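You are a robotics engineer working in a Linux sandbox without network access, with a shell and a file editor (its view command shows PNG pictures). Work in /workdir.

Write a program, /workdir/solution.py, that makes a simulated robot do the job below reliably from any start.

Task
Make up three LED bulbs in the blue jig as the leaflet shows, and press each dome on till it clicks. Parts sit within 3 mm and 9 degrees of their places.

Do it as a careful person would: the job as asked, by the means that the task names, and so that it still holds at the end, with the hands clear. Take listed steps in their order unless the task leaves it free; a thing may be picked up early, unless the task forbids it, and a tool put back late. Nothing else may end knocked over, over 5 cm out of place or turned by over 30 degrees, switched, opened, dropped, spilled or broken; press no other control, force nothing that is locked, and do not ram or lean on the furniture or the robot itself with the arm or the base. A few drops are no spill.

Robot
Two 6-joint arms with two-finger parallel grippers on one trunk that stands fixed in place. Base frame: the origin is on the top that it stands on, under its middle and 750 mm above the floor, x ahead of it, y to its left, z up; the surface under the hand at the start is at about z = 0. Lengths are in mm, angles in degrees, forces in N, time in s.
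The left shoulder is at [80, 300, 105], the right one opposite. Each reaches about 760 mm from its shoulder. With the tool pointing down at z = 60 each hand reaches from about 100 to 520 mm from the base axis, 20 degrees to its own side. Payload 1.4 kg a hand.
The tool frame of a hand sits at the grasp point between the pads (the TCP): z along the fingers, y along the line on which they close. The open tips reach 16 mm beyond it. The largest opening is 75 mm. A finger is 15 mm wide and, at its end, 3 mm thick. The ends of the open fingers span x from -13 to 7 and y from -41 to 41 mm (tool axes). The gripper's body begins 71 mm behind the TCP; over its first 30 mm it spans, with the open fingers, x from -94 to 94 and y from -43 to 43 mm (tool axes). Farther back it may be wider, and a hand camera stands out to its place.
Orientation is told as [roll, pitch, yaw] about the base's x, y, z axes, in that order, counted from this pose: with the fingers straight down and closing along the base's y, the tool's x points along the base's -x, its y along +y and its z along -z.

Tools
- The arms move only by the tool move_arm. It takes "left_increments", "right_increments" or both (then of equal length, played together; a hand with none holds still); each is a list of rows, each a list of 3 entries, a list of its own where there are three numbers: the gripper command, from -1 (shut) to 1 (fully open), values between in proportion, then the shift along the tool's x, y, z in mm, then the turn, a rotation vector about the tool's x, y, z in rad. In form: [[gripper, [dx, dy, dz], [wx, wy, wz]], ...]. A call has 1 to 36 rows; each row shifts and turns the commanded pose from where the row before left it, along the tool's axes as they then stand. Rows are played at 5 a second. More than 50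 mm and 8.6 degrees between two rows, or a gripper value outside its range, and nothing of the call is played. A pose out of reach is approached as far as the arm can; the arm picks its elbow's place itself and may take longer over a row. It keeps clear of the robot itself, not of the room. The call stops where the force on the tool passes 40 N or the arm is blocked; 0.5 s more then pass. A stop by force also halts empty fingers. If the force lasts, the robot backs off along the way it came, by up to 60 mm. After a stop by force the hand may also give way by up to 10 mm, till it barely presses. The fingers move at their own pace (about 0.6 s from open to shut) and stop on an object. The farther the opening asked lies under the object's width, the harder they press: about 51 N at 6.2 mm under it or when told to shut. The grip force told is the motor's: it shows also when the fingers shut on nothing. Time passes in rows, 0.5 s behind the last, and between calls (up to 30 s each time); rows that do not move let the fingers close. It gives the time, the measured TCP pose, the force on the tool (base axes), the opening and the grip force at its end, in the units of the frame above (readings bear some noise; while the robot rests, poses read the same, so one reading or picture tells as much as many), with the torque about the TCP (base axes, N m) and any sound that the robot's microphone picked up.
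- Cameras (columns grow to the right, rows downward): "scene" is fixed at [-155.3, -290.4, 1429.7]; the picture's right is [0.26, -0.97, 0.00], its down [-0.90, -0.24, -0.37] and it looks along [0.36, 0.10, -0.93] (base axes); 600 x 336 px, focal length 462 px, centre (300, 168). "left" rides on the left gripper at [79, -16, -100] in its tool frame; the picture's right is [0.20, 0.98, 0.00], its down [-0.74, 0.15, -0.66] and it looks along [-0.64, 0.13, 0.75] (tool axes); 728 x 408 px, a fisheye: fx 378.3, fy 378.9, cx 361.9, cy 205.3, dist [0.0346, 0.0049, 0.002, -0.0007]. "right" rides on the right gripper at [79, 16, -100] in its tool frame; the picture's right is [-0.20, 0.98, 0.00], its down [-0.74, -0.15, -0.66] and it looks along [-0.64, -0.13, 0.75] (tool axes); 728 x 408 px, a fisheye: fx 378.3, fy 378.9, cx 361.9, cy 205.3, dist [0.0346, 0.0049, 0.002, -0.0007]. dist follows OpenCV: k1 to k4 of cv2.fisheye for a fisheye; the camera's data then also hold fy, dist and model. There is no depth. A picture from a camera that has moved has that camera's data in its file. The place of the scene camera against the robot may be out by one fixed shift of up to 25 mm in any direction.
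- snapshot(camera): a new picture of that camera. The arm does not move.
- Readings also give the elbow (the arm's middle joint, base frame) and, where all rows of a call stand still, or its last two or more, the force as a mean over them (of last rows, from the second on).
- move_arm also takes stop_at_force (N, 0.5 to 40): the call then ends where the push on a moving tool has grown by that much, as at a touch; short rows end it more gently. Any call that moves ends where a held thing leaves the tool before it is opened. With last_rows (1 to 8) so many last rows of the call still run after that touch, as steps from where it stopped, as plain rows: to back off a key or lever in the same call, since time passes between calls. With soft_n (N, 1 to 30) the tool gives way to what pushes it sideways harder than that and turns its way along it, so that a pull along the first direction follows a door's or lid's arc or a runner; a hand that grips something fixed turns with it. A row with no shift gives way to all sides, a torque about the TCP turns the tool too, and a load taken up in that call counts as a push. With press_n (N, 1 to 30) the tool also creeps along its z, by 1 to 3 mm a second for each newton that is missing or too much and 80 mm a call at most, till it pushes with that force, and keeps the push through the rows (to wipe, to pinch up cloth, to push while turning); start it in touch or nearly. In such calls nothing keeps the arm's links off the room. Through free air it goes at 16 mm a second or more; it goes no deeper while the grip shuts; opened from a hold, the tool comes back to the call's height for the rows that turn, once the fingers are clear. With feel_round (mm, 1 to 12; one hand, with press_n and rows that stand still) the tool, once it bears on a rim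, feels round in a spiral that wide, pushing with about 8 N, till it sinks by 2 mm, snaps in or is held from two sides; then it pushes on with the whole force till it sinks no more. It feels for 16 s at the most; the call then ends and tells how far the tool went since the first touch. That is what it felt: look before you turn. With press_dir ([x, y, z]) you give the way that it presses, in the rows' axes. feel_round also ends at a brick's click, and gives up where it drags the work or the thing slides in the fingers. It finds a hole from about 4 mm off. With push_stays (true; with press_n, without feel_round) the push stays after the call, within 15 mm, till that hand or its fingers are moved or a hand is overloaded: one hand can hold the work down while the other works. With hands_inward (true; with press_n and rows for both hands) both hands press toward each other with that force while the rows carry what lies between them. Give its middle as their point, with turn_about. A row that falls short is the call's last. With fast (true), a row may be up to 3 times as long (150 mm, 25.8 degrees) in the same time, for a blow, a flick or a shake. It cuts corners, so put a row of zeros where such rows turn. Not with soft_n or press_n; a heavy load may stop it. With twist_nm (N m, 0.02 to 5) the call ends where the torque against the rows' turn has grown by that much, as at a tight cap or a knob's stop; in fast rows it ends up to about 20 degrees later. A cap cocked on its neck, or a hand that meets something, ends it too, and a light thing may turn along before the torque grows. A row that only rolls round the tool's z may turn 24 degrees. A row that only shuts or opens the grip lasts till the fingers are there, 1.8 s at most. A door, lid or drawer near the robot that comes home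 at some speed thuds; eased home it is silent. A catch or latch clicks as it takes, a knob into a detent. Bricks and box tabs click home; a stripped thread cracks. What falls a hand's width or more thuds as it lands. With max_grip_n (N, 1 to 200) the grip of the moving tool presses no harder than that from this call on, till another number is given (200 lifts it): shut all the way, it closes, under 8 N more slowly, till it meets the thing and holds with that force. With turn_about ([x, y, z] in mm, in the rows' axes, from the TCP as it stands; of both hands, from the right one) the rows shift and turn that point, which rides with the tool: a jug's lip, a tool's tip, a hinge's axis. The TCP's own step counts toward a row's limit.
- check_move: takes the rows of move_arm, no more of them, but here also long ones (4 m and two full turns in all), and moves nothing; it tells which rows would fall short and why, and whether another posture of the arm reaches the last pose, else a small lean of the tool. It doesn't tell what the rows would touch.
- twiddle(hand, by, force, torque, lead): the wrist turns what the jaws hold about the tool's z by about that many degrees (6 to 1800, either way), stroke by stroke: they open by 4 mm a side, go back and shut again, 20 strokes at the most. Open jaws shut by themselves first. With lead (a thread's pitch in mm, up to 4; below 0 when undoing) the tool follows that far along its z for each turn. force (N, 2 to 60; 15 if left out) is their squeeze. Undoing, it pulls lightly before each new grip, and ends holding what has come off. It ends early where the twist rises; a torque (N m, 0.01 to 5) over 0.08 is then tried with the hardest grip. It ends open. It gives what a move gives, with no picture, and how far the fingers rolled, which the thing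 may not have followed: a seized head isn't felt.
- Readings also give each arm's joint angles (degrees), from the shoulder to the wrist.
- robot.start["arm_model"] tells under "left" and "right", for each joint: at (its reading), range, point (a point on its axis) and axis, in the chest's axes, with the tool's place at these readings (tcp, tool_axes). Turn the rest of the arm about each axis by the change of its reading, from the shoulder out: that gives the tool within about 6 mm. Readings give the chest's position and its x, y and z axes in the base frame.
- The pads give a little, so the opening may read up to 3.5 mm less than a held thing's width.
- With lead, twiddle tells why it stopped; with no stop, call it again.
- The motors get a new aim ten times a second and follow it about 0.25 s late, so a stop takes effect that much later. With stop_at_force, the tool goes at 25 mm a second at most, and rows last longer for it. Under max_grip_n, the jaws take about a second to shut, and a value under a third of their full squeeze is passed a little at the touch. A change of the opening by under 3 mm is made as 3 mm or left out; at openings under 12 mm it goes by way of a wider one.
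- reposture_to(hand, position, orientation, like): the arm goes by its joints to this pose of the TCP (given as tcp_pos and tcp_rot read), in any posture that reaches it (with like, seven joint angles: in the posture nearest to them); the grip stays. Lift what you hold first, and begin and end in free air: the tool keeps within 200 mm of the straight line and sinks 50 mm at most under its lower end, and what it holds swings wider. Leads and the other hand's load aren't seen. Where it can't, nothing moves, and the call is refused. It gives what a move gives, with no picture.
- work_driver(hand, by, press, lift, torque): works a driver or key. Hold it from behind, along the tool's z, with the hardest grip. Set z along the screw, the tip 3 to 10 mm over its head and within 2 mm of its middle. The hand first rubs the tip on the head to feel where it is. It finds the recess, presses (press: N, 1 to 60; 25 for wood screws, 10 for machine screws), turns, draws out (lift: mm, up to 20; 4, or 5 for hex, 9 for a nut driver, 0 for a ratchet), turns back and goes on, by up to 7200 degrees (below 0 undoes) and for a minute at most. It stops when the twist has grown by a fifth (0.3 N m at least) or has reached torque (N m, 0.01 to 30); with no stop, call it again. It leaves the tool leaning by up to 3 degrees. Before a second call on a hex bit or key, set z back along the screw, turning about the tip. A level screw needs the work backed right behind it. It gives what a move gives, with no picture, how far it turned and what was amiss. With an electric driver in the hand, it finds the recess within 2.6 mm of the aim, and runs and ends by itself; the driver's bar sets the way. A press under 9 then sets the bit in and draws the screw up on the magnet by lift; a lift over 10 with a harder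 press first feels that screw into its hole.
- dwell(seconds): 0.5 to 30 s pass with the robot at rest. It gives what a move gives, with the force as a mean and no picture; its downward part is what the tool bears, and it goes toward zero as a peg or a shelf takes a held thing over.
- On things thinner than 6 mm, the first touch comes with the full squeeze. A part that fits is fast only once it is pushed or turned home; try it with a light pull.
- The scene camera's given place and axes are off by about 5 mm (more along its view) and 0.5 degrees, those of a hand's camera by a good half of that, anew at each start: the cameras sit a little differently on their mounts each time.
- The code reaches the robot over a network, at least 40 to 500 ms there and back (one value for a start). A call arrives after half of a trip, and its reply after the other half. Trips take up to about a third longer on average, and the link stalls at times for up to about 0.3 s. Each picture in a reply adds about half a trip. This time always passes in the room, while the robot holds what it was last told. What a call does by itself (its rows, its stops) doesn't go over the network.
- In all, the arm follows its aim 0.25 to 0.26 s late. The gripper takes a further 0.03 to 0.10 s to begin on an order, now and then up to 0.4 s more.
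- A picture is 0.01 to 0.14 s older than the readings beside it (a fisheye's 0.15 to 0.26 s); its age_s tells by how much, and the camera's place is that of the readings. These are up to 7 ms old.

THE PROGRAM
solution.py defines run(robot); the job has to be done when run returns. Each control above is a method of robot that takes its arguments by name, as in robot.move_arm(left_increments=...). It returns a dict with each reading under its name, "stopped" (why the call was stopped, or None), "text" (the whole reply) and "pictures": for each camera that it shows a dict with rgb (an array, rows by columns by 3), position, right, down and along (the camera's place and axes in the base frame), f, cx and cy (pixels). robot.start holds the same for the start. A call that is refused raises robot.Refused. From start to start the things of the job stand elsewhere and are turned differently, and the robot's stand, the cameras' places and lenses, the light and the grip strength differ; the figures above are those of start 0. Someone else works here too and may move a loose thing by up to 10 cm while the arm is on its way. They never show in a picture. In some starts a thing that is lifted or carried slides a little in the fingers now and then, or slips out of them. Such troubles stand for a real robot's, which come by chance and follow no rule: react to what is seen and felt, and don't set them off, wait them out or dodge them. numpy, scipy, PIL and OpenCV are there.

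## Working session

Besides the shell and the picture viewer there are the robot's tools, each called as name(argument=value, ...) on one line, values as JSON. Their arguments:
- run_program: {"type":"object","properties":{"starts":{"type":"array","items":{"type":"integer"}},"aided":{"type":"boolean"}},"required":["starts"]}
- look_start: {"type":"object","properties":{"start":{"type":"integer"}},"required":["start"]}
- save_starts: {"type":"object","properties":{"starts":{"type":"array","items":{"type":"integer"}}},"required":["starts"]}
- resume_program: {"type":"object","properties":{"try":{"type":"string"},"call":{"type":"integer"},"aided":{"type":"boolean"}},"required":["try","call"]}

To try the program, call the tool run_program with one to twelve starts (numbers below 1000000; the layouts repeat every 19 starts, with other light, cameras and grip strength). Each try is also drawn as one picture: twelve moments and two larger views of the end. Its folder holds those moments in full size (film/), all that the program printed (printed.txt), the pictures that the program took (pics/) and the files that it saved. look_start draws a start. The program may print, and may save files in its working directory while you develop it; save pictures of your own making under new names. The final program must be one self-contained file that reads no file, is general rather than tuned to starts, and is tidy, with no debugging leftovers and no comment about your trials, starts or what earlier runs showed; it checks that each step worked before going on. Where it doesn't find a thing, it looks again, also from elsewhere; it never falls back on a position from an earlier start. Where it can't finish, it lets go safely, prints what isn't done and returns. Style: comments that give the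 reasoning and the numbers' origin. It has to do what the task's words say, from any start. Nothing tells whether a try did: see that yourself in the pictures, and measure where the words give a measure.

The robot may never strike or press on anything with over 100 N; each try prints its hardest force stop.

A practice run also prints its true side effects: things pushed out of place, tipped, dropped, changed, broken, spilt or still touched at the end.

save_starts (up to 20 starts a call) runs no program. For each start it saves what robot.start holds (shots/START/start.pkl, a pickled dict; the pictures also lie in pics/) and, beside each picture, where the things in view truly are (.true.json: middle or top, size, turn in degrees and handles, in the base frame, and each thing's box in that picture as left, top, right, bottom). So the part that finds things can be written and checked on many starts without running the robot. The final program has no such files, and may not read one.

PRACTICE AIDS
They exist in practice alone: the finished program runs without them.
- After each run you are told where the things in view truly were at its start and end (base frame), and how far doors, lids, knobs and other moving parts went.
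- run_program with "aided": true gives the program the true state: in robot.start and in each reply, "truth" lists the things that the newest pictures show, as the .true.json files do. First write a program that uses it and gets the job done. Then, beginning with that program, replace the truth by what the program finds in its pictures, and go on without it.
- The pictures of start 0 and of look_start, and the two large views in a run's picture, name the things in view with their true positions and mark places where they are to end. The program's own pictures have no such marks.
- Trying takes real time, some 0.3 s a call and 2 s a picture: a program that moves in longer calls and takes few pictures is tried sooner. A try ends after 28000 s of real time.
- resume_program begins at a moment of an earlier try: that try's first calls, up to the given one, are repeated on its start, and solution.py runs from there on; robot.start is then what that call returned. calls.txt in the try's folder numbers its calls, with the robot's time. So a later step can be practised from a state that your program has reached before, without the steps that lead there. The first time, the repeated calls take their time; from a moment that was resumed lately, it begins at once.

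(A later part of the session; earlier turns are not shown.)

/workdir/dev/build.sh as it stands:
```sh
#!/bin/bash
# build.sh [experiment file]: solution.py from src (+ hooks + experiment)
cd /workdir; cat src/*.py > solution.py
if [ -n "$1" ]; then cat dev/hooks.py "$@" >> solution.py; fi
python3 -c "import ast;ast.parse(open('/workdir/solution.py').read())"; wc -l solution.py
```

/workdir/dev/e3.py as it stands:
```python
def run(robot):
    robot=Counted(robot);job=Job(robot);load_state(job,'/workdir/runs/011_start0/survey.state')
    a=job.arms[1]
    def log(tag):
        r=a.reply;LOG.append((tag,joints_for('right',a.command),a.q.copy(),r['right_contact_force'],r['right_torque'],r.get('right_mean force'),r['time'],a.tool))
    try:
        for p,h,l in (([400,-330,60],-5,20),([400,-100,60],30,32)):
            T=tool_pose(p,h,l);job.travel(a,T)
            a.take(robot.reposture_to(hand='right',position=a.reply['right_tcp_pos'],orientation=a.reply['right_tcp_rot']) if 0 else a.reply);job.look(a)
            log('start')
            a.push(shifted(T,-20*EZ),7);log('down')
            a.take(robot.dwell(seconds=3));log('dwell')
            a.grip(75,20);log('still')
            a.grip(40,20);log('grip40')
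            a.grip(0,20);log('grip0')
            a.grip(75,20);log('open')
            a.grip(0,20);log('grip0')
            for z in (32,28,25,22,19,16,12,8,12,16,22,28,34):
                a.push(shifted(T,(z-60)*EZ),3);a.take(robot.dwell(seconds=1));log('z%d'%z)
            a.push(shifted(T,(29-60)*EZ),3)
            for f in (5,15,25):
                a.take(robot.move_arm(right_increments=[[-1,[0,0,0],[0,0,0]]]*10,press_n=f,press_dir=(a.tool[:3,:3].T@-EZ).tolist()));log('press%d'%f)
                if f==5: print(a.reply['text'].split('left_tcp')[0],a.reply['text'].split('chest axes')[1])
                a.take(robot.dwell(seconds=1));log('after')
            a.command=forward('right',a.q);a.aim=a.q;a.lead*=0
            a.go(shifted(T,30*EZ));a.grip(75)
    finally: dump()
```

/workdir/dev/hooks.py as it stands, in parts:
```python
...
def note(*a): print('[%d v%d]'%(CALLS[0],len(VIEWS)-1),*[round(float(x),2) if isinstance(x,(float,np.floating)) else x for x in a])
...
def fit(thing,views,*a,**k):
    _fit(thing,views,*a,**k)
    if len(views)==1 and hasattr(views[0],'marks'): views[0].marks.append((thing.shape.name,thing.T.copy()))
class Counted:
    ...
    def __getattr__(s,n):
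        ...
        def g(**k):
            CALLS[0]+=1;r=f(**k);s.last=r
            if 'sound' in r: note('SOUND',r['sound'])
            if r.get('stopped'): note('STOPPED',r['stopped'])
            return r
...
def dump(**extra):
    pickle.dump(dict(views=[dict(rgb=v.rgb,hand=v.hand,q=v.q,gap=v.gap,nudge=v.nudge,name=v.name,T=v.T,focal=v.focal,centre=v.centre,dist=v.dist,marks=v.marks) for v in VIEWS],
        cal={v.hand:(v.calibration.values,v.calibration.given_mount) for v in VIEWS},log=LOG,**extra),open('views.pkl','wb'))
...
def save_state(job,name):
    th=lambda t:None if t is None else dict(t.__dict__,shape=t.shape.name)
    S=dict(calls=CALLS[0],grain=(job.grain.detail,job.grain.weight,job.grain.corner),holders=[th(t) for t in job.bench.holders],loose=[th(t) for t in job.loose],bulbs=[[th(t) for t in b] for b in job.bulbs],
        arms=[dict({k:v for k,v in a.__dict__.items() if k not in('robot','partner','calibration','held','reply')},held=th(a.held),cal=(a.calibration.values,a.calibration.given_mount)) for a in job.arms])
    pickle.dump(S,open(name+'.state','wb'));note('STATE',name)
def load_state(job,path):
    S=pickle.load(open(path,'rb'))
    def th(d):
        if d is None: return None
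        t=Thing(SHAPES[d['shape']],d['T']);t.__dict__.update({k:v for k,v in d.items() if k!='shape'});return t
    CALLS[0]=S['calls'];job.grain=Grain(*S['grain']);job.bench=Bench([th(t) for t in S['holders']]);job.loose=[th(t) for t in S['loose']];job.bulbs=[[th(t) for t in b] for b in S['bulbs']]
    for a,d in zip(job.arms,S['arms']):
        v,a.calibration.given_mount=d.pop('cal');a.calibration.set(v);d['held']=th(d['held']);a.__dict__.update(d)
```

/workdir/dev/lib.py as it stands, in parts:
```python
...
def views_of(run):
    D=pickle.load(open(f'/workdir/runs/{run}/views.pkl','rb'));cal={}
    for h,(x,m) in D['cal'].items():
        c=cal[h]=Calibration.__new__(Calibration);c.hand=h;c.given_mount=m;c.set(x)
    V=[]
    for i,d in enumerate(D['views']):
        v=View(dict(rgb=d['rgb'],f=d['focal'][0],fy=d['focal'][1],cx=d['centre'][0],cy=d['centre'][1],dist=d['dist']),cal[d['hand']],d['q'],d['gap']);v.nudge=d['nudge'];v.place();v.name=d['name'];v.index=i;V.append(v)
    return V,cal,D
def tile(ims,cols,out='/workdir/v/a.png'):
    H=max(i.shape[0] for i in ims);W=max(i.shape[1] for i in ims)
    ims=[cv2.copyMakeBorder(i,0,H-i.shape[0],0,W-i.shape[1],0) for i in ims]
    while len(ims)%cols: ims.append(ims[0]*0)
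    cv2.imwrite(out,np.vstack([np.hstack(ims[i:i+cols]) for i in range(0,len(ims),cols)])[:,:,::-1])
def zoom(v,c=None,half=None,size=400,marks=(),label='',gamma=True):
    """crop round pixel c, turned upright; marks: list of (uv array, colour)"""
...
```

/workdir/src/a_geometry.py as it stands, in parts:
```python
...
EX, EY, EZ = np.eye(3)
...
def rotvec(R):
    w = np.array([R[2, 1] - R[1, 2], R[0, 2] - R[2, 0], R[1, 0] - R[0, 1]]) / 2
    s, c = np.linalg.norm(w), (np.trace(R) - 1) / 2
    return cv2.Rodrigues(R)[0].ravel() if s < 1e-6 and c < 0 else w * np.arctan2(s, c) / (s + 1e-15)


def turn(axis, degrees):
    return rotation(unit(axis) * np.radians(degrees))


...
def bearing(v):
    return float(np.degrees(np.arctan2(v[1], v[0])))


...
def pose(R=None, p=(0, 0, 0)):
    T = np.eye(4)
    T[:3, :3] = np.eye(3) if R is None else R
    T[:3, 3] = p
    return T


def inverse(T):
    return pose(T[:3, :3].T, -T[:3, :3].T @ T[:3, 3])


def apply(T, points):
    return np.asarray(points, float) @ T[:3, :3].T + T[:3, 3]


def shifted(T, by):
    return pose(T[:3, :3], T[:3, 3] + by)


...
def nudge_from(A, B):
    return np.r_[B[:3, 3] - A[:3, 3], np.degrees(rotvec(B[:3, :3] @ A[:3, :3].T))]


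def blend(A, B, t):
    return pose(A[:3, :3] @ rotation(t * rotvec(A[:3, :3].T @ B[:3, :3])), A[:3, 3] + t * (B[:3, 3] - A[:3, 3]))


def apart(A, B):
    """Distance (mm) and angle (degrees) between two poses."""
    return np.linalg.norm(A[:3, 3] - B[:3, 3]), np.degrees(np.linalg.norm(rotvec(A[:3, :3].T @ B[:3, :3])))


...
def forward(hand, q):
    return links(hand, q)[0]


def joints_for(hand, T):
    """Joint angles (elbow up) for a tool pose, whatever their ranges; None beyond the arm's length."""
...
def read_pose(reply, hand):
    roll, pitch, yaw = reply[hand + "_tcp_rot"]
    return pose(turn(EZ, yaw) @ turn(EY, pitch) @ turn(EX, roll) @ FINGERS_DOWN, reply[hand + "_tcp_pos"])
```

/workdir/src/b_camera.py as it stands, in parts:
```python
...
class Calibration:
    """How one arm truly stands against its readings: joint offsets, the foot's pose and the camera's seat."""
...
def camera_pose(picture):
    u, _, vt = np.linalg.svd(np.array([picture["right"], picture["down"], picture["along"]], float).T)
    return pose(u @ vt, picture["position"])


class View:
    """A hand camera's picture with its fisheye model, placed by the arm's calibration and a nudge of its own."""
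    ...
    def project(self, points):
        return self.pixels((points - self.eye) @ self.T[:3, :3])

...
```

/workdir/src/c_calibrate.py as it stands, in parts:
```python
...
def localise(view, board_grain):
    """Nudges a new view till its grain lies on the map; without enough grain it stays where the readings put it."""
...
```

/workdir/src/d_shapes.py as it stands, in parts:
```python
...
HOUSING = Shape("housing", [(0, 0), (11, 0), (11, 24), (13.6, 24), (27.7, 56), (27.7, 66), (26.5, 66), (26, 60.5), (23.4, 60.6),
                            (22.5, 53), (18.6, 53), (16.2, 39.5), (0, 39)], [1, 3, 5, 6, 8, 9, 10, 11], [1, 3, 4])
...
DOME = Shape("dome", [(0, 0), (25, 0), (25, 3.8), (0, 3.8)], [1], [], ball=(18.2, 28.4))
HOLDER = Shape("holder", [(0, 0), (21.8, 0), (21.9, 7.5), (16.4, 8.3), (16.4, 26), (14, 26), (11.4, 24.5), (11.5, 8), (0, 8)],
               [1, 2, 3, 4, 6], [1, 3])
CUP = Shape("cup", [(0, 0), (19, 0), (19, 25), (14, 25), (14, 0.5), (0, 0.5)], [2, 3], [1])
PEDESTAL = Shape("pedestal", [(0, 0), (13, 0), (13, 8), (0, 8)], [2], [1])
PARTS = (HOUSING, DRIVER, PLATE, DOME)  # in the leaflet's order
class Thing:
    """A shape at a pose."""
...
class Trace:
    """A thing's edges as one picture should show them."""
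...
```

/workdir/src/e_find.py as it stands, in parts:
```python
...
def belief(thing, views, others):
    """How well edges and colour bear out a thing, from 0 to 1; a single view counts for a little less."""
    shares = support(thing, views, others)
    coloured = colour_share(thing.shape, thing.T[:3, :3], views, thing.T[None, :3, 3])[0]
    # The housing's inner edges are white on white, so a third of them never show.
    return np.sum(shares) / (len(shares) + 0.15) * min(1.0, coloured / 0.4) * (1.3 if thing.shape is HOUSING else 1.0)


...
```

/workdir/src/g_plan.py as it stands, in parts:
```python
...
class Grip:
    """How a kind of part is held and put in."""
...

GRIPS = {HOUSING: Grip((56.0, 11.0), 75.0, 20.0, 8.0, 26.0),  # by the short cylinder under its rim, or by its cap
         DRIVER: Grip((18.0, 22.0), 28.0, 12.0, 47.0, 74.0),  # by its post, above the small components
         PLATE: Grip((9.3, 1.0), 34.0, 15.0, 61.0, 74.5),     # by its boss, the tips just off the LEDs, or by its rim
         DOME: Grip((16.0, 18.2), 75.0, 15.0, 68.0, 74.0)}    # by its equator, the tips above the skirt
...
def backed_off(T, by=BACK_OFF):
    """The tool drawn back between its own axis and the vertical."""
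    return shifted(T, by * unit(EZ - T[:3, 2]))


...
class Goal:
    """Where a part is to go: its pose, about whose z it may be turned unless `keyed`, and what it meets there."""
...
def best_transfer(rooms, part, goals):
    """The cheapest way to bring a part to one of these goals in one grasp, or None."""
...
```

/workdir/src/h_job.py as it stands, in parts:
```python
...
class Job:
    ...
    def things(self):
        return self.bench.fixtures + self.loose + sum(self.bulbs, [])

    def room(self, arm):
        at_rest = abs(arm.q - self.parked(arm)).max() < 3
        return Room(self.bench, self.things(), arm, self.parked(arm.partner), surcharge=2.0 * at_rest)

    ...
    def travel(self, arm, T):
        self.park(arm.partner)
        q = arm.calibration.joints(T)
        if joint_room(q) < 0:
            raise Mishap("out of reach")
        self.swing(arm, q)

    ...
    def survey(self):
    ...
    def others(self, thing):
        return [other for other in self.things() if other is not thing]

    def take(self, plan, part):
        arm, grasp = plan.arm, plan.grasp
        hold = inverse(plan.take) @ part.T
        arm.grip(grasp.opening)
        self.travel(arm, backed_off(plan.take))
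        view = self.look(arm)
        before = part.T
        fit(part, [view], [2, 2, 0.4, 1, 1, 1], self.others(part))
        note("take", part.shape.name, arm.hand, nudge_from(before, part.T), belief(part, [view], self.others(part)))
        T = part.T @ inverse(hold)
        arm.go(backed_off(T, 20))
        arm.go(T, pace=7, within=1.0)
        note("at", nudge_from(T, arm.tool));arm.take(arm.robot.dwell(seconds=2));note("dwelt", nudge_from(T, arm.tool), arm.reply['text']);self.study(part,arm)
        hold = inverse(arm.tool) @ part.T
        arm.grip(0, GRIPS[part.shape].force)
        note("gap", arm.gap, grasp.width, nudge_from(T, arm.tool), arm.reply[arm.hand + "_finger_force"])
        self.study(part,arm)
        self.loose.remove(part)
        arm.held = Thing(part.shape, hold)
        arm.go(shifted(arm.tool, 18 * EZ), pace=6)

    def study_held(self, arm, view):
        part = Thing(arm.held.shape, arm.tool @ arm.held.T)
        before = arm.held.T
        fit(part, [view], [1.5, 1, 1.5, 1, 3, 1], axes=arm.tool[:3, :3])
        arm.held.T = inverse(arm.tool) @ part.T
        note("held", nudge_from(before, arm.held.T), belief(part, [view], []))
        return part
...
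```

resume_program(try="011_start0", call=52)

```text
start 0: the program ran to its end; ended at 243 s after 89 calls; force stops 0; side effects: none; picture: runs/015_start0/film.png
truly, at the start (base frame, mm): bulb housing middle [219.0, 10.0, 45.0], turned -36.0 degrees; green driver board middle [485.0, 31.0, 26.0], turned -47.0 degrees; yellow-dotted lamp plate middle [304.0, -400.0, 26.0], turned -90.0 degrees; bulb housing middle [484.0, 147.0, 45.0], turned 123.0 degrees; green driver board middle [244.0, -104.0, 26.0], turned -107.0 degrees; yellow-dotted lamp plate middle [304.0, -475.0, 26.0], turned -90.0 degrees; bulb housing middle [405.0, 246.0, 45.0], turned 159.0 degrees; green driver board middle [229.0, 237.0, 26.0], turned 66.0 degrees; yellow-dotted lamp plate middle [304.0, -550.0, 26.0], turned -90.0 degrees; opal dome middle [430.0, -220.0, 35.0], turned -148.0 degrees; opal dome middle [436.0, -542.0, 35.0], turned 166.0 degrees; opal dome middle [366.0, -629.0, 35.0], turned 64.0 degrees; bulb job board middle [359.0, -190.0, 19.0], turned -90.0 degrees; blue bulb jig middle [314.0, -190.0, 35.0], turned -90.0 degrees; bulb leaflet middle [626.0, -209.0, 133.0], turned -90.0 degrees
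truly, at the end (base frame, mm): bulb housing middle [219.0, 10.0, 45.0], turned -36.0 degrees; green driver board middle [485.0, 31.0, 26.0], turned -47.0 degrees; yellow-dotted lamp plate middle [304.0, -400.0, 26.0], turned -90.0 degrees; bulb housing middle [484.0, 147.0, 45.0], turned 123.0 degrees; green driver board middle [244.0, -104.0, 26.0], turned -107.0 degrees; yellow-dotted lamp plate middle [304.0, -475.0, 26.0], turned -90.0 degrees; bulb housing middle [405.0, 246.0, 45.0], turned 159.0 degrees; green driver board middle [229.0, 237.0, 26.0], turned 66.0 degrees; yellow-dotted lamp plate middle [304.0, -550.0, 26.0], turned -90.0 degrees; opal dome middle [430.0, -220.0, 35.0], turned -148.0 degrees; opal dome middle [436.0, -542.0, 35.0], turned 166.0 degrees; opal dome middle [366.0, -629.0, 35.0], turned 64.0 degrees; bulb job board middle [359.0, -190.0, 19.0], turned -90.0 degrees; blue bulb jig middle [314.0, -190.0, 35.0], turned -90.0 degrees; bulb leaflet middle [626.0, -209.0, 133.0], turned -90.0 degrees
time: 153.9
 : [[1.0, 0.0, 0.0001], [0.0, 1.0, -0.0001], [-0.0001, 0.0001, 1.0]]
time: 229.2
 : [[1.0, 0.0, 0.0], [0.0, 1.0, 0.0], [0.0, 0.0, 1.0]]
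[138 v1] STOPPED stopped in row 10 (right hand): the arm was blocked (hand on something outside); the commanded pose is now the measured one
```

```bash
cd /workdir; cat > /tmp/t.py <<'E'
exec(open('/workdir/dev/lib.py').read())
def jac(h,q):
    T=forward(h,q);return np.array([np.r_[(forward(h,q+1e-3*e)[:3,3]-T[:3,3])/1000,rotvec(forward(h,q+1e-3*e)[:3,:3]@T[:3,:3].T)]/np.radians(1e-3) for e in np.eye(6)]).T
V,cal,D=views_of(sorted(glob.glob('runs/0*'))[-1][5:])
X=[];Y=[]
for tag,c,q,f,t,m,tm,T in D['log']:
    tau=jac('right',q).T@np.r_[m or f,t]
    print('%-8s'%tag,np.round(T[:3,3],1),np.round(c-q,2),np.round(m or f,1),np.round(tau,2))
    if tag[0]=='z': X.append(np.radians(c-q));Y.append(tau)
X=np.array(X);Y=np.array(Y)
for j in range(6): print(j,np.polyfit(X[:13,j],Y[:13,j],1),np.polyfit(X[13:,j],Y[13:,j],1))
E
python3 /tmp/t.py
```

```text
start    [ 400.  -330.3   59.5] [ 0.2   0.57  0.5  -0.37  0.42  0.04] [ 0.  -0.4  2. ] [-0.12 -0.66 -0.58 -0.09  0.02 -0.03]
down     [ 400.8 -329.7   40.6] [ 0.2   0.32  0.97 -0.76  0.16 -0.08] [ 0.2 -0.1  2.7] [-0.   -0.89 -0.83 -0.16  0.04 -0.05]
dwell    [ 400.7 -329.7   40.3] [ 0.19  0.26  0.99 -0.82  0.16 -0.08] [-0.  -0.4  1.8] [-0.12 -0.52 -0.44 -0.02  0.12 -0.08]
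still    [ 400.7 -329.7   40.2] [ 0.18  0.25  0.97 -0.8   0.15 -0.1 ] [-0.2 -0.4  1.7] [-0.13 -0.53 -0.4  -0.01  0.08 -0.06]
grip40   [ 400.  -329.2   36.7] [ 0.11  0.19  0.18  0.15  0.17 -0.07] [-1.5 -0.6  0.4] [-0.21 -0.11  0.29  0.27  0.09 -0.05]
grip0    [ 400.  -328.9   36.7] [ 0.05  0.2   0.17  0.15  0.14 -0.12] [-2.  -0.6 -0.1] [-0.2   0.16  0.67  0.49  0.06 -0.06]
open     [ 400.  -328.8   36.6] [ 0.04  0.23  0.17  0.13  0.14 -0.13] [-0.6 -0.6  0.2] [-0.15 -0.05  0.11  0.12  0.05 -0.07]
grip0    [ 400.  -328.6   36.6] [ 0.08  0.21  0.21  0.1   0.21 -0.19] [-1.2 -0.5 -0. ] [-0.18  0.06  0.38  0.28  0.07 -0.03]
z32      [ 401.  -328.7   32.2] [ 0.05  0.34  0.86 -0.58  0.22 -0.18] [-0.1 -0.4  1.9] [-0.13 -0.58 -0.47 -0.03  0.04 -0.03]
z28      [ 401.  -328.5   27.6] [-0.03  0.22  0.87 -0.57  0.19 -0.26] [ 0.8 -0.3  1.6] [-0.03 -0.54 -0.67 -0.23  0.04 -0.08]
z25      [ 401.6 -328.3   27.3] [-0.05  0.4   1.28 -1.06  0.1  -0.31] [ 0.7 -0.5  4.2] [-0.15 -1.35 -1.34 -0.28  0.05 -0.04]
z22      [ 401.6 -328.3   27. ] [-0.03  0.63  1.67 -1.68  0.15 -0.29] [ 1.2 -0.6  6.6] [-0.19 -2.14 -2.16 -0.49  0.05 -0.03]
z19      [ 401.7 -328.4   26.6] [-0.01  0.85  2.08 -2.31  0.12 -0.36] [ 0.2 -0.2  8.2] [-0.07 -2.59 -2.23 -0.29  0.01  0.01]
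z16      [ 401.7 -328.4   26.2] [-0.05  1.18  2.33 -2.78  0.17 -0.27] [-0.1 -0.1 10.5] [ 0.01 -3.32 -2.79 -0.33 -0.   -0.05]
z12      [ 401.6 -328.4   25.7] [-0.01  1.62  2.67 -3.46  0.14 -0.31] [-0.9 -0.1 13. ] [-0.05 -4.11 -3.25 -0.28  0.01  0.01]
z8       [ 401.5 -328.4   25.3] [-0.03  2.23  2.78 -3.89  0.14 -0.3 ] [-2.2 -0.3 14.7] [-0.11 -4.56 -3.29 -0.05  0.06 -0.03]
z12      [ 401.5 -328.4   26.4] [ 0.03  0.84  1.28 -2.32  0.12 -0.32] [-1.5 -0.1  6.8] [-0.03 -2.05 -1.34  0.12  0.03 -0.03]
z16      [ 401.5 -328.4   26.9] [-0.01  0.49  0.79 -1.47  0.14 -0.27] [-1.2 -0.   4.4] [-0.04 -1.3  -0.78  0.15  0.04  0.01]
z22      [ 402.  -328.4   27.5] [ 0.01 -0.09  0.13 -0.23  0.12 -0.32] [-2.6  0.2 -0.2] [-0.02  0.3   0.98  0.69  0.02  0.05]
z28      [ 402.1 -328.7   29.9] [ 0.03 -0.43 -0.36  0.59  0.17 -0.22] [-1.2  0.6 -1.4] [ 0.22  0.54  0.8   0.36 -0.12  0.03]
z34      [ 401.4 -328.7   32.9] [ 0.05 -0.91 -0.36  0.57  0.25 -0.21] [-0.7  0.6 -2.1] [ 0.17  0.73  0.83  0.27 -0.04  0.02]
press5   [ 402.9 -328.9   26.8] [-0.06 -0.1   0.73  0.19  0.11 -0.31] [0.4 0.1 7. ] [ 0.04 -2.23 -1.98 -0.3  -0.02 -0.01]
after    [ 402.9 -328.9   26.8] [-0.06 -0.1   0.73  0.19  0.11 -0.31] [0.7 0.2 7.4] [ 0.07 -2.42 -2.23 -0.42 -0.01 -0.  ]
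press15  [ 403.  -328.9   25.1] [-0.07  0.01  0.21  0.91  0.11 -0.33] [-0.9  0.2 15.2] [ 0.1  -4.79 -3.83 -0.35 -0.08  0.  ]
after    [ 403.  -328.9   25.1] [-0.07  0.08  0.09  1.05  0.12 -0.33] [-1.7  0.2 16. ] [ 0.1  -5.   -3.79 -0.21  0.   -0.06]
press25  [ 402.7 -328.9   23.2] [ 0.03  0.29 -0.71  2.05  0.18 -0.25] [-5.   0.5 23.7] [ 0.09 -7.21 -4.8   0.25 -0.01  0.01]
after    [ 402.7 -328.9   23.1] [ 0.03  0.36 -0.83  2.19  0.18 -0.25] [-6.6  0.8 25.3] [ 0.15 -7.69 -4.78  0.48 -0.04  0.03]
start    [ 399.4 -101.    56.1] [ 0.2   0.57  0.5  -0.37 -0.34  0.42] [-3.5 -1.9 -0.3] [ 0.1   0.22  1.24  0.87 -0.04  0.05]
down     [ 403.3 -100.4   43.8] [ 0.41  0.24  1.88 -1.55  0.44  0.4 ] [-0.2  1.2  2.9] [ 0.45 -1.06 -1.04 -0.31 -0.23  0.1 ]
dwell    [ 403.  -100.3   43.4] [ 0.37  0.26  1.8  -1.5   0.41  0.37] [ 0.1 -0.1  1.6] [-0.06 -0.59 -0.52 -0.14 -0.01  0.01]
still    [ 402.9 -100.3   43.3] [ 0.36  0.27  1.76 -1.47  0.41  0.36] [ 0.1 -0.   1.6] [-0.03 -0.59 -0.53 -0.14 -0.03  0.02]
grip40   [ 403.1 -100.7   41.7] [ 0.21  0.09  1.57 -1.16 -0.05  0.56] [-1.1 -1.   0.6] [-0.12 -0.19  0.22  0.23  0.03  0.01]
grip0    [ 403.  -100.6   41.6] [ 0.19  0.09  1.55 -1.14 -0.06  0.55] [-0.9 -1.3  0.4] [-0.23 -0.08  0.32  0.29  0.06 -0.05]
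open     [ 403.  -100.6   41.5] [ 0.19  0.08  1.53 -1.12 -0.06  0.55] [-0.9 -1.2  0.5] [-0.17 -0.15  0.24  0.23  0.08 -0.06]
grip0    [ 403.1 -100.4   41.1] [ 0.11  0.01  1.54 -1.05 -0.21  0.48] [-0.9 -1.1  0.6] [-0.14 -0.21  0.17  0.18  0.01 -0.02]
z32      [ 403.7 -100.1   35.8] [ 0.13  0.15  2.08 -1.73 -0.2   0.62] [ 0.4 -0.2  1.8] [-0.12 -0.66 -0.62 -0.19  0.03 -0.03]
z28      [ 403.1 -100.3   31.6] [ 0.1   0.25  1.88 -1.62 -0.16  0.7 ] [ 0.1 -0.3  1.9] [-0.12 -0.67 -0.55 -0.12  0.02  0.01]
z25      [ 402.8 -100.3   28.2] [ 0.07  0.22  1.85 -1.66 -0.22  0.65] [ 0.2 -0.3  1.9] [-0.22 -0.71 -0.61 -0.16  0.1   0.02]
z22      [403.6 -99.8  27.4] [ 0.11  0.38  2.16 -1.94 -0.16  0.7 ] [-0.  -0.   3.4] [ 0.03 -1.25 -1.03 -0.24 -0.04 -0.01]
z19      [404.4 -99.   27. ] [-0.01  0.69  2.28 -1.97 -0.33  0.6 ] [ 0.2 -0.4  4.9] [-0.16 -1.83 -1.52 -0.39  0.07 -0.03]
z16      [406.  -98.   26.6] [ 0.1   0.96  2.39 -1.75 -0.19  0.72] [ 0.2 -0.3  6.5] [-0.13 -2.42 -2.02 -0.53  0.03 -0.01]
z12      [408.3 -96.5  26.6] [ 0.09  1.26  2.66 -1.61 -0.28  0.72] [-0.6 -0.3  7.5] [ 0.02 -2.8  -2.17 -0.51  0.01  0.03]
z8       [410.4 -95.2  26.3] [ 0.08  1.66  2.76 -1.32 -0.13  0.73] [-1.  -0.6  8.4] [ 0.01 -3.09 -2.28 -0.5   0.02 -0.02]
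z12      [410.6 -95.   27. ] [ 0.05  0.09  1.46  0.14 -0.29  0.74] [-0.7 -0.4  0.6] [ 0.   -0.29 -0.04  0.02  0.03 -0.  ]
z16      [410.5 -95.5  27.6] [ 0.03 -0.25  1.03  0.82 -0.2   0.76] [-1.1 -0.5 -1. ] [ 0.08  0.41  0.65  0.29 -0.03  0.01]
z22      [407.  -97.8  28.3] [-0.01 -0.75  0.82  0.21 -0.26  0.66] [-1.1 -0.4 -1.8] [ 0.09  0.68  0.86  0.32 -0.08  0.06]
z28      [403.5 -99.9  28.9] [-0.08 -1.25  0.6  -0.26 -0.27  0.71] [-0.3  0.3 -2.6] [ 0.13  0.98  0.85  0.25 -0.05  0.06]
z34      [ 404.1 -100.    35. ] [-0.03 -1.35  0.77 -0.34 -0.3   0.61] [-0.3  0.2 -2.3] [ 0.09  0.85  0.75  0.2  -0.02  0.04]
press5   [408.9 -97.2  26.7] [ 0.05 -0.64  0.89  1.75 -0.14  0.74] [-0.5  0.4  5.4] [ 0.16 -2.04 -1.67 -0.44 -0.04  0.1 ]
after    [408.8 -97.2  26.3] [ 0.06 -0.59  0.76  1.94 -0.13  0.74] [-1.4  0.   7.1] [ 0.28 -2.54 -1.82 -0.32 -0.04  0.03]
press15  [421.7 -89.5  24.7] [ 0.06 -1.37 -0.54  8.03 -0.16  0.68] [-3.6 -1.4 12.5] [ 0.33 -4.74 -2.97 -0.58 -0.15  0.08]
after    [422.2 -89.2  24.7] [ 0.11 -1.39 -0.63  8.33 -0.01  0.71] [-4.1 -2.  12.7] [ 0.17 -4.81 -2.84 -0.48 -0.01  0.05]
press25  [444.2 -76.7  28.1] [ 0.16 -2.56 -2.19 18.11 -0.11  0.98] [-7.4 -3.6 20.5] [ 0.44 -8.68 -5.19 -1.7  -0.06 -0.03]
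after    [444.2 -76.7  28.1] [ 0.16 -2.56 -2.19 18.11 -0.11  0.98] [-0.1 -0.1  1.4] [ 0.   -0.4  -0.27  0.03  0.01 -0.03]
0 [84.44 -0.03] [-54.4    0.03]
1 [-115.33   -0.47] [-85.2  -0.6]
2 [-80.41   0.52] [-87.8    2.09]
3 [7.29 0.16] [15.43  0.15]
4 [-19.89   0.07] [-0.72  0.  ]
5 [-3.47 -0.03] [ 1.59 -0.01]
```

```bash
cd /workdir
cat > src/f_arm.py <<'E'
# ------------------------------------------------------------------ motion

FRICTION_LAG = np.array([0.2, 0.57, 0.5, 0.37, 0.42, 0.42])  # degrees by which a moving joint trails its command
GEAR_PLAY = np.array([0.15, 0.02, 0.03, 0.04, 0.04, 0.04])   # degrees by which a link trails its motor
STIFFNESS = np.array([80.0, 80, 80, 10, 10, 10])             # N m per rad, from pressing the shut fingers on the board
FULL_GAP = 75.0


class Mishap(Exception):
    """A step did not go as planned; the job looks again and tries anew."""


class Arm:
    """Moves one arm in true coordinates: calibration, friction and gear play are allowed for here."""

    def __init__(self, robot, hand):
        self.robot, self.hand = robot, hand
        self.calibration = Calibration(hand, robot.start)
        self.lead, self.play, self.correction = np.zeros(6), np.zeros(6), pose()
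        self.q = self.aim = self.command = joints_for(hand, read_pose(robot.start, hand))
        self.opening, self.held, self.partner, self.sounds = FULL_GAP, None, None, []
        self.take(robot.start)

    def take(self, reply):
        q = joints_for(self.hand, read_pose(reply, self.hand))
        q = self.q if q is None else q
        self.play = np.clip(self.play - (q - self.q), -GEAR_PLAY, GEAR_PLAY)
        self.q, self.reply, self.gap = q, reply, reply[self.hand + "_finger_gap"]

    @property
    def tool(self):
        return self.correction @ self.calibration.tool(self.q + self.play)

    def joints(self, T):
        return self.calibration.joints(inverse(self.correction) @ T)

    def send(self, commands, **options):
        """Plays commanded joint angles, one a row."""
        rows, at = [], forward(self.hand, self.command)
        for q in commands:
            goal = forward(self.hand, q)
            distance, degrees = apart(at, goal)
            parts = int(max(distance / 48, degrees / 8.3)) + 1
            for T in [blend(at, goal, k / parts) for k in range(1, parts + 1)]:
                step, at = inverse(at) @ T, T
                rows.append([2 * self.opening / FULL_GAP - 1, step[:3, 3].tolist(), rotvec(step[:3, :3]).tolist()])
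        for first in range(0, len(rows), 36):
            try:
                self.take(self.robot.move_arm(**{self.hand + "_increments": rows[first:first + 36]}, **options))
                trouble = self.reply["stopped"] or next((key for key in self.reply if "out of reach" in key), None)
            except self.robot.Refused as refusal:
                trouble = str(refusal)
            if trouble:  # the robot then takes the measured pose for its command
                self.command, self.aim, self.lead = self.q, self.q + self.play, np.zeros(6)
                raise Mishap(trouble)
        self.command = commands[-1]

    def follow(self, path, touching=False, **options):
        """Moves through joint angles, with each command led by what friction will hold it back."""
        commands, play = [], self.play
        low, high = np.minimum(self.lead, -FRICTION_LAG), np.maximum(self.lead, FRICTION_LAG)
        for q in path:
            self.lead = np.clip(self.lead + 6 * (q - self.aim), low, high)
            play, self.aim = np.clip(play - 3 * (q - self.aim), -GEAR_PLAY, GEAR_PLAY), q
            commands.append(q - play + self.lead)
        self.send(commands + commands[-1:], **options)
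        if not touching:
            self.aim, self.lead = self.q + self.play, np.clip(self.command - self.q, -2.5 * FRICTION_LAG, 2.5 * FRICTION_LAG)

    def line(self, T, pace):
        """Joint angles along the straight way to T, `pace` mm a row."""
        start = self.correction @ self.calibration.tool(self.aim)
        distance, degrees = apart(start, T)
        count = int(max(distance, 5 * degrees) / pace) + 1
        path = [self.joints(blend(start, T, k / count)) for k in range(1, count + 1)]
        if min(map(joint_room, path)) < 0:
            raise Mishap("out of reach")
        return path

    def go(self, T, pace=12.0, within=None, **options):
        """Straight to T; with `within` (mm), what is left over is made good."""
        self.follow(self.line(T, pace), **options)
        for _ in range(3 if within else 0):
            if apart(self.tool, T)[0] < within:
                break
            self.follow(self.line(T, pace))

    def push(self, T, pace=3.0):
        """Aims at T where something may be in the way; the soft joints give. Returns by how much the tool fell short."""
        self.follow(self.line(T, pace), touching=True)
        return T[:3, 3] - self.tool[:3, 3]

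    def press(self, force, point):
        """Presses straight down at a point that rides on the tool: each joint is led by what its share of the load bends it."""
        q, here = self.q, apply(self.calibration.tool(self.q), point)
        sink = np.array([here[2] - apply(self.calibration.tool(q + 0.01 * e), point)[2] for e in np.eye(6)]) / np.radians(0.01) / 1000
        self.send(np.linspace(self.command, q + np.degrees(force * sink / STIFFNESS), 4)[[1, 2, 3, 3]])
        self.aim, self.lead = self.q + self.play, np.zeros(6)

    def swing(self, stations, pace=35.0):
        """Through these joint angles by even turns of all joints, starting and ending gently."""
        self.correction = pose()
        stations = np.array([self.aim] + list(stations))
        poses = [forward(self.hand, q) for q in stations]
        lengths = [max(apart(A, B)[0], 5 * apart(A, B)[1], 5 * abs(b - a).max(), 1e-3)
                   for A, B, a, b in zip(poses, poses[1:], stations, stations[1:])]
        along = np.r_[0, np.cumsum(lengths)]
        speeds = np.r_[0.3, 0.7, np.ones(int(along[-1] / pace)), 0.7, 0.3]
        self.follow(np.array([np.interp(np.cumsum(speeds) / speeds.sum() * along[-1], along, q) for q in stations.T]).T)

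    def grip(self, opening, force=200.0, at=None):
        """Moving fingers shake the joints free of their friction, so the command is first put right on the pose to keep."""
        q = self.q if at is None else self.joints(at) - self.play
        self.send([q])
        self.opening = opening
        self.send([q, q], max_grip_n=force)
        self.aim, self.lead = self.q + self.play, np.zeros(6)

    def open_in_air(self, opening):
        """Sets the opening by way of another. The arm then rests on its command, which cannot be read otherwise."""
        self.grip(opening - 25 if opening > 50 else opening + 25)
        self.opening = opening
        self.send([self.command] * 2)
        self.command, self.aim = self.q, self.q + self.play

    def look(self, board_grain=None):
        picture = self.robot.snapshot(camera=self.hand)["pictures"][self.hand]
        # The camera's given place is a second reading of the joints, with noise of its own.
        again = joints_for(self.hand, camera_pose(picture) @ inverse(self.calibration.given_mount))
        view = View(picture, self.calibration, (self.q if again is None else (self.q + again) / 2) + self.play, self.gap)
        if board_grain is not None:
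            localise(view, board_grain)
            self.correction = view.T @ inverse(self.calibration.tool(self.q + self.play) @ self.calibration.mount)
        return view


E
python3 - <<'E'
s=open('/workdir/src/h_job.py').read()
s=s[:s.index('    def take(self, plan, part):')]+'''    def take(self, plan, part):
        arm, grasp = plan.arm, plan.grasp
        hold = inverse(plan.take) @ part.T
        self.travel(arm, backed_off(plan.take))
        arm.open_in_air(grasp.opening)
        view = self.look(arm)
        before = part.T
        fit(part, [view], [2, 2, 0.4, 1, 1, 1], self.others(part))
        note("take", part.shape.name, arm.hand, grasp.lean, nudge_from(before, part.T), belief(part, [view], self.others(part)))
        T = part.T @ inverse(hold)
        arm.go(backed_off(T, 20))
        arm.go(T, pace=5, stop_at_force=8)
        note("at", nudge_from(T, arm.tool))
        arm.grip(0, GRIPS[part.shape].force, at=T)
        note("gap", arm.gap, grasp.width, nudge_from(T, arm.tool), arm.reply[arm.hand + "_finger_force"])
        self.loose.remove(part)
        arm.held = Thing(part.shape, inverse(arm.tool) @ part.T)
        arm.go(shifted(arm.tool, 18 * EZ), pace=6)

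    def study_held(self, arm, view):
        part = Thing(arm.held.shape, arm.tool @ arm.held.T)
        before = arm.held.T
        fit(part, [view], [1.5, 1, 1.5, 1, 3, 1], axes=arm.tool[:3, :3])
        arm.held.T = inverse(arm.tool) @ part.T
        note("held", nudge_from(before, arm.held.T), belief(part, [view], []))
        return part
'''
open('/workdir/src/h_job.py','w').write(s)
s=open('/workdir/src/g_plan.py').read()
s=s.replace("Grip((56.0, 11.0), 75.0, 20.0,","Grip((56.0, 11.0), 75.0, 35.0,")
open('/workdir/src/g_plan.py','w').write(s)
s=open('/workdir/dev/hooks.py').read()
s=s.replace("a.__dict__.update(d)","a.__dict__.update(d)\n        if a.command.shape==(4,4): a.command=joints_for(a.hand,a.command)")
s=s.replace("if 'sound' in r: note('SOUND',r['sound'])","""for key in r:
                if not key.startswith(('left_','right_','chest')) and key not in('time','stopped','text','pictures','truth'): note('KEY',key,r[key])""")
open('/workdir/dev/hooks.py','w').write(s)
E
cat > dev/e2.py <<'E'
def rd(a): r=a.reply;return np.array(r[a.hand+'_contact_force'])
def run(robot):
    robot=Counted(robot);job=Job(robot);load_state(job,'/workdir/runs/011_start0/survey.state')
    try:
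        holder=job.bench.holders[1];nest=holder
        job.loose[2].T=job.loose[2].T@pose(turn(EZ,-38.8-bearing(job.loose[2].T[:3,0])))
        for part in [job.loose[i] for i in (2,3,6,11)]:
            g=GRIPS[part.shape];H=part.shape is HOUSING
            base=pose(job.bench.T[:3,:3]@turn(EZ,90),holder.at(0))
            goal=Goal(shifted(base,g.seat*EZ),lift=g.entry-g.seat+15,met=[holder]+job.bulbs[1],keyed=H)
            plan=best_transfer([job.room(a) for a in job.arms[1:]],part,[goal]);arm=plan.arm
            job.take(plan,part)
            G=plan.part_at
            at=lambda dz:shifted(G,dz*EZ)@inverse(arm.held.T)
            e=g.entry-g.seat
            job.travel(arm,at(e+15));v=job.look(arm);p=job.study_held(arm,v)
            b=nest.T;fit(nest,[v],[1,1,.2,0,0,0],[p]);note('nest',nudge_from(b,nest.T));G[:2,3]=nest.at(0)[:2]
            arm.go(at(e+4),pace=5);note('go',nudge_from(at(e+4),arm.tool))
            for k in range(2):
                v=job.look(arm);job.study_held(arm,v);note('off',nudge_from(at(e+4),arm.tool))
                arm.go(at(e+3-k),pace=5);note('go',nudge_from(at(e+3-k),arm.tool))
            for dz in np.r_[np.arange(e-1,0,-3.5),0,-2]:
                short=arm.push(at(dz));note(dz,short,rd(arm))
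                if short[2]<-3: break
            if part.shape is DOME:
                for f in (4,8,12,16,20,25):
                    arm.press(f,arm.held.at(0));note('press',f,nudge_from(at(0),arm.tool),rd(arm))
                arm.press(0,arm.held.at(0))
            p=job.study_held(arm,job.look(arm));note('part',p.T[:3,3]-G[:3,3],p.tilt)
            T=arm.tool;arm.grip(plan.grasp.opening);note('released',nudge_from(T,arm.tool));arm.held=None
            arm.go(backed_off(arm.tool,20),pace=5);arm.go(backed_off(arm.tool,25));v=job.look(arm)
            fit(p,[v],[1,1,2,2,2,0],job.things());note('seated',p.T[:3,3]-G[:3,3],p.tilt,belief(p,[v],job.things()))
            job.bulbs[1].append(p)
            if H: nest=p
            save_state(job,'p%d'%PARTS.index(part.shape))
    finally: dump()
E
dev/build.sh dev/e2.py
```

```text
1419 solution.py
```

resume_program(try="011_start0", call=52)

```text
start 0: the program ran to its end; ended at 245 s after 125 calls; force stops 0; side effects: none; picture: runs/016_start0/film.png
truly, at the start (base frame, mm): bulb housing middle [219.0, 10.0, 45.0], turned -36.0 degrees; green driver board middle [485.0, 31.0, 26.0], turned -47.0 degrees; yellow-dotted lamp plate middle [304.0, -400.0, 26.0], turned -90.0 degrees; bulb housing middle [484.0, 147.0, 45.0], turned 123.0 degrees; green driver board middle [244.0, -104.0, 26.0], turned -107.0 degrees; yellow-dotted lamp plate middle [304.0, -475.0, 26.0], turned -90.0 degrees; bulb housing middle [405.0, 246.0, 45.0], turned 159.0 degrees; green driver board middle [229.0, 237.0, 26.0], turned 66.0 degrees; yellow-dotted lamp plate middle [304.0, -550.0, 26.0], turned -90.0 degrees; opal dome middle [430.0, -220.0, 35.0], turned -148.0 degrees; opal dome middle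 [436.0, -542.0, 35.0], turned 166.0 degrees; opal dome middle [366.0, -629.0, 35.0], turned 64.0 degrees; bulb job board middle [359.0, -190.0, 19.0], turned -90.0 degrees; blue bulb jig middle [314.0, -190.0, 35.0], turned -90.0 degrees; bulb leaflet middle [626.0, -209.0, 133.0], turned -90.0 degrees
truly, at the end (base frame, mm): bulb housing middle [314.0, -190.0, 73.0], turned -94.0 degrees; green driver board middle [485.0, 31.0, 26.0], turned -47.0 degrees; bulb housing middle [484.0, 147.0, 45.0], turned 123.0 degrees; yellow-dotted lamp plate middle [304.0, -475.0, 26.0], turned -90.0 degrees; bulb housing middle [405.0, 246.0, 45.0], turned 159.0 degrees; green driver board middle [229.0, 237.0, 26.0], turned 66.0 degrees; yellow-dotted lamp plate middle [304.0, -550.0, 26.0], turned -90.0 degrees; opal dome middle [312.0, -191.0, 124.0], turned -161.0 degrees; opal dome middle [436.0, -542.0, 35.0], turned 166.0 degrees; opal dome middle [366.0, -629.0, 35.0], turned 64.0 degrees; blue bulb jig middle [314.0, -190.0, 35.0], turned -90.0 degrees; bulb job board middle [359.0, -190.0, 19.0], turned -90.0 degrees; bulb leaflet middle [626.0, -209.0, 133.0], turned -90.0 degrees
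  0.12 -0.    0.    0.  ]
[158 v19] KEY right joints allow a turn about the tool's z of [130.0, -110.0]
[158 v19] go [-0.46 -0.66 -0.71  0.12  0.    0.06]
[159 v19] KEY taken 
[159 v20] held [-1.77  0.18  1.02 -0.49 -3.79  0.2 ] 0.71
[159 v20] off [ 0.21 -0.63 -1.71  2.24 -3.04  0.03]
[160 v20] KEY right joints allow a turn about the tool's z of [130.0, -110.0]
[160 v20] go [-0.39 -0.85 -3.22  0.07  0.26 -0.47]
[161 v20] KEY taken 
[161 v21] held [ 1.29 -0.43 -1.39  1.23 -1.36 -0.49] 0.66
[161 v21] off [-2.24 -1.74 -3.02 -0.38 -1.66 -0.45]
[162 v21] KEY right joints allow a turn about the tool's z of [130.0, -110.0]
[162 v21] go [ 0.74 -0.    0.9   0.07 -0.   -0.07]
[163 v21] KEY right joints allow a turn about the tool's z of [130.0, -110.0]
[163 v21] 5.0 [-2.61 -0.39 -1.42] [2.5 1.1 2.8]
[164 v21] KEY right joints allow a turn about the tool's z of [130.0, -110.0]
[164 v21] 1.5 [-3.88 -0.89 -4.17] [2.9 0.9 4.5]
[165 v21] KEY right joints allow a turn about the tool's z of [130.0, -110.0]
[165 v21] press 4 [ 3.26  0.86  4.52  0.45 -1.11  0.16] [0.1 0.  3.5]
[166 v21] KEY right joints allow a turn about the tool's z of [130.0, -110.0]
[166 v21] press 8 [ 1.62  0.62  2.62  0.34 -0.5   0.2 ] [-0.5  0.   7.4]
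[167 v21] KEY right joints allow a turn about the tool's z of [130.0, -110.0]
[167 v21] press 12 [-3.45 -0.87 -0.25 -0.04  0.9   0.26] [-0.8  0.2 10.2]
[168 v21] KEY right joints allow a turn about the tool's z of [130.0, -110.0]
[168 v21] press 16 [-6.05 -1.61 -3.38 -0.22  1.61  0.28] [-0.2  0.4 13.8]
[169 v21] KEY right joints allow a turn about the tool's z of [130.0, -110.0]
[169 v21] press 20 [-17.65  -7.49 -23.8   -2.5    6.4    0.13] [1.9 0.9 5.4]
[170 v21] KEY right joints allow a turn about the tool's z of [130.0, -110.0]
[170 v21] press 25 [-26.29 -11.77 -45.56  -4.3   10.3    0.09] [0.4 0.2 7.8]
[171 v21] KEY right joints allow a turn about the tool's z of [130.0, -110.0]
[172 v21] KEY taken 
[172 v22] held [ 0.75 -0.07  0.38 -0.    0.05  0.  ] 0.02
[172 v22] part [-28.06 -13.87 -44.94] 10.8
[173 v22] KEY right joints allow a turn about the tool's z of [130.0, -110.0]
[174 v22] KEY right joints allow a turn about the tool's z of [130.0, -110.0]
[174 v22] released [ 0.12  0.    0.09  0.   -0.03  0.06]
[175 v22] KEY right joints allow a turn about the tool's z of [130.0, -110.0]
[176 v22] KEY right joints allow a turn about the tool's z of [130.0, -110.0]
[177 v22] KEY taken 
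[177 v23] seated [-27.27 -13.61 -44.34] 10.61 0.04
[177 v23] STATE p3
```

```bash
cd /workdir; sed -i "s/key.startswith(('left_','right_','chest')) and key not in('time'/key.startswith(('left_','right_','chest')) and 'joints allow' not in key and key not in('taken','time'/" dev/hooks.py; grep -v "joints allow\|KEY taken" runs/016_start0/printed.txt | head -62 | cut -c1-120
cat > dev/show.py <<'E'
"""show.py run i j k ... : views with the fitted things drawn (c = crop round the last fit)"""
exec(open('/workdir/dev/lib.py').read())
SH={s.name:s for s in (*PARTS,HOLDER,CUP,PEDESTAL)}
run=sorted(glob.glob('/workdir/runs/%s*'%sys.argv[1]))[-1].split('/')[-1];V,cal,D=views_of(run);ims=[];crop='c' in sys.argv;raw='r' in sys.argv
for i in [int(a) for a in sys.argv[2:] if a.lstrip('-').isdigit()]:
    v=V[i];M=D['views'][i].get('marks',[]);last={n:Thing(SH[n],T) for n,T in M}
    marks=[] if raw else [(Trace(t,v,[o for o in last.values() if o is not t]).uv,c) for t,c in zip(last.values(),[(255,0,0),(0,0,255),(0,200,0),(255,0,255)]*9)]
    if crop and last:
        t=list(last.values())[0];ims.append(zoom(v,v.project(t.middle),1.7*max(np.hypot(t.shape.radius,t.shape.height/2),28)*378/np.linalg.norm(t.middle-v.eye),330,marks,i))
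    else: ims.append(zoom(v,size=500,marks=marks,label=i))
tile(ims,3 if crop else 2)
E
python3 dev/show.py 016 3 4 8 9 10 14 15 16 17 19 21 22 c
```

```text
[58 v0] take housing right 20 [ 0.29 -0.09 -0.52  0.03 -0.21 -0.  ] 0.74
[60 v0] at [-0.2  -0.   -0.86 -0.    0.16 -0.14]
[62 v0] gap 54.1 55.6 [-0.45  0.95 -0.55  0.19  0.08  0.1 ] 33.4
[65 v1] held [ 0.81  0.53 -0.77  0.01  0.35 -0.  ] 0.83
[65 v1] nest [-0.13 -0.07 -0.16  0.   -0.    0.  ]
[66 v1] go [-0.37 -0.12 -1.4  -0.05  0.14  0.08]
[67 v2] held [-0.21 -0.08  0.25  0.1  -0.17 -0.04] 0.92
[67 v2] off [ 0.25 -0.05 -2.02 -0.17 -0.11  0.06]
[68 v2] go [-0.72  0.27 -1.04  0.16  0.23  0.11]
[69 v3] held [ 0.04 -0.03  0.01  0.    0.08 -0.  ] 0.93
[69 v3] off [-0.97  0.36 -2.12  0.14  0.37  0.11]
[70 v3] go [ 0.82  0.32  0.27  0.09 -0.08 -0.1 ]
[71 v3] 17.0 [0.6  0.26 0.62] [ 1.9 -0.3  1. ]
[72 v3] 13.5 [ 0.13  0.07 -0.08] [0.6 0.2 1.8]
[73 v3] 10.0 [ 0.02 -0.03 -0.71] [2.5 0.2 2.1]
[74 v3] 6.5 [-0.07 -0.05 -0.11] [2.6 0.8 2.3]
[75 v3] 3.0 [-0.03 -0.   -1.37] [1.1 0.2 2.3]
[76 v3] 0.0 [-0.09 -0.   -0.54] [0.5 0.1 0.9]
[77 v3] -2.0 [ 0.09 -0.06 -1.21] [ 0.3 -1.2  1.1]
[78 v4] held [ 0.57  0.13 -0.53 -0.09  0.35  0.03] 0.77
[78 v4] part [-0.02 -0.04 -0.29] 0.1
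[80 v4] released [ 0.09  0.12  0.    0.05 -0.06  0.01]
[83 v5] seated [ 0.04  0.11 -0.58] 0.16 0.79
[83 v5] STATE p0
[88 v6] take driver board right 20 [ 0.44  0.17 -0.46 -0.49 -1.11 -0.03] 0.72
[90 v6] at [-0.35  0.05 -0.81  0.2   0.19  0.01]
[92 v6] gap 8.8 9.6 [-0.13  0.04 -0.72  0.21  0.11  0.06] 24.7
[95 v7] held [-1.1  -0.22  1.31  0.17 -2.09 -0.06] 0.85
[95 v7] nest [-0.11 -0.18 -0.03  0.   -0.    0.  ]
[96 v7] go [ 1.2   0.1  -2.8  -0.05  0.28  0.04]
[97 v8] held [ 0.09 -0.06 -0.03  0.11  0.3  -0.03] 0.81
[97 v8] off [ 0.96  1.02 -3.15 -0.39  0.47  0.18]
[98 v8] go [ 0.32  0.73 -1.62  0.21  0.42 -0.16]
[99 v9] held [-0.02 -0.01 -0.05  0.08 -0.1  -0.03] 0.8
[99 v9] off [ 0.42  0.84 -2.84  0.16  0.39 -0.13]
[100 v9] go [-0.15 -0.3   1.74  0.17 -0.44  0.26]
[101 v9] 26.0 [-0.8  -0.37  0.42] [-0.2  0.4  0.5]
[102 v9] 22.5 [-0.12 -0.15  0.06] [0.1 0.  2.3]
[103 v9] 19.0 [ 0.23  0.03 -0.21] [ 1.  -0.7  2.4]
[104 v9] 15.5 [ 0.32  0.13 -0.42] [ 1.3 -0.6  1.9]
[105 v9] 12.0 [-0.51 -0.21 -0.2 ] [ 0.3 -0.8  2.2]
[106 v9] 8.5 [0.46 0.15 0.58] [1.2 0.9 0.9]
[107 v9] 5.0 [-0.38 -0.26  0.69] [ 0.4 -0.4  0.7]
[108 v9] 1.5 [-0.6  -0.32  0.68] [ 1.1 -1.3  2.5]
[109 v9] 0.0 [-2.3  -1.16  0.24] [ 0.3 -0.8  2.1]
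[110 v9] -2.0 [-2.21 -1.37 -1.76] [ 1.9 -0.3  3.1]
[111 v10] held [-0.14  0.2  -0.02 -0.08 -0.27  0.02] 0.0
[111 v10] part [3.01 1.67 0.26] 0.87
[113 v10] released [ 0.07  0.08  0.2   0.04 -0.06  0.04]
[116 v11] seated [ 2.81  1.57 -0.95] 0.94 0.0
[116 v11] STATE p1
[121 v12] take lamp plate right 10 [-0.1   0.06  0.11  0.23  0.4  -0.  ] 0.79
[123 v12] at [-0.8  -0.4  -1.73  0.09  0.24  0.01]
[125 v12] gap 16.3 18.0 [-0.59 -0.25 -1.68  0.15  0.2  -0.08] 13.7
[128 v13] held [-0.1  -0.79  0.26 -0.12 -0.53  0.02] 0.49
[128 v13] nest [ 0.29  0.3   0.01 -0.    0.    0.  ]
[129 v13] go [ 0.34  0.5  -1.05  0.15  0.27  0.18]
[130 v14] held [ 0.15  0.07 -0.15 -0.21  0.    0.03] 0.48
[130 v14] off [ 0.43  0.3  -1.16  0.4   0.36  0.15]
[131 v14] go [-0.09 -0.   -1.89 -0.19  0.07 -0.34]
[132 v15] held [-0.39 -0.02 -0.25  0.39 -2.21 -0.05] 0.5
[132 v15] off [-0.23 -0.1  -3.07  0.52 -2.02 -0.29]
```

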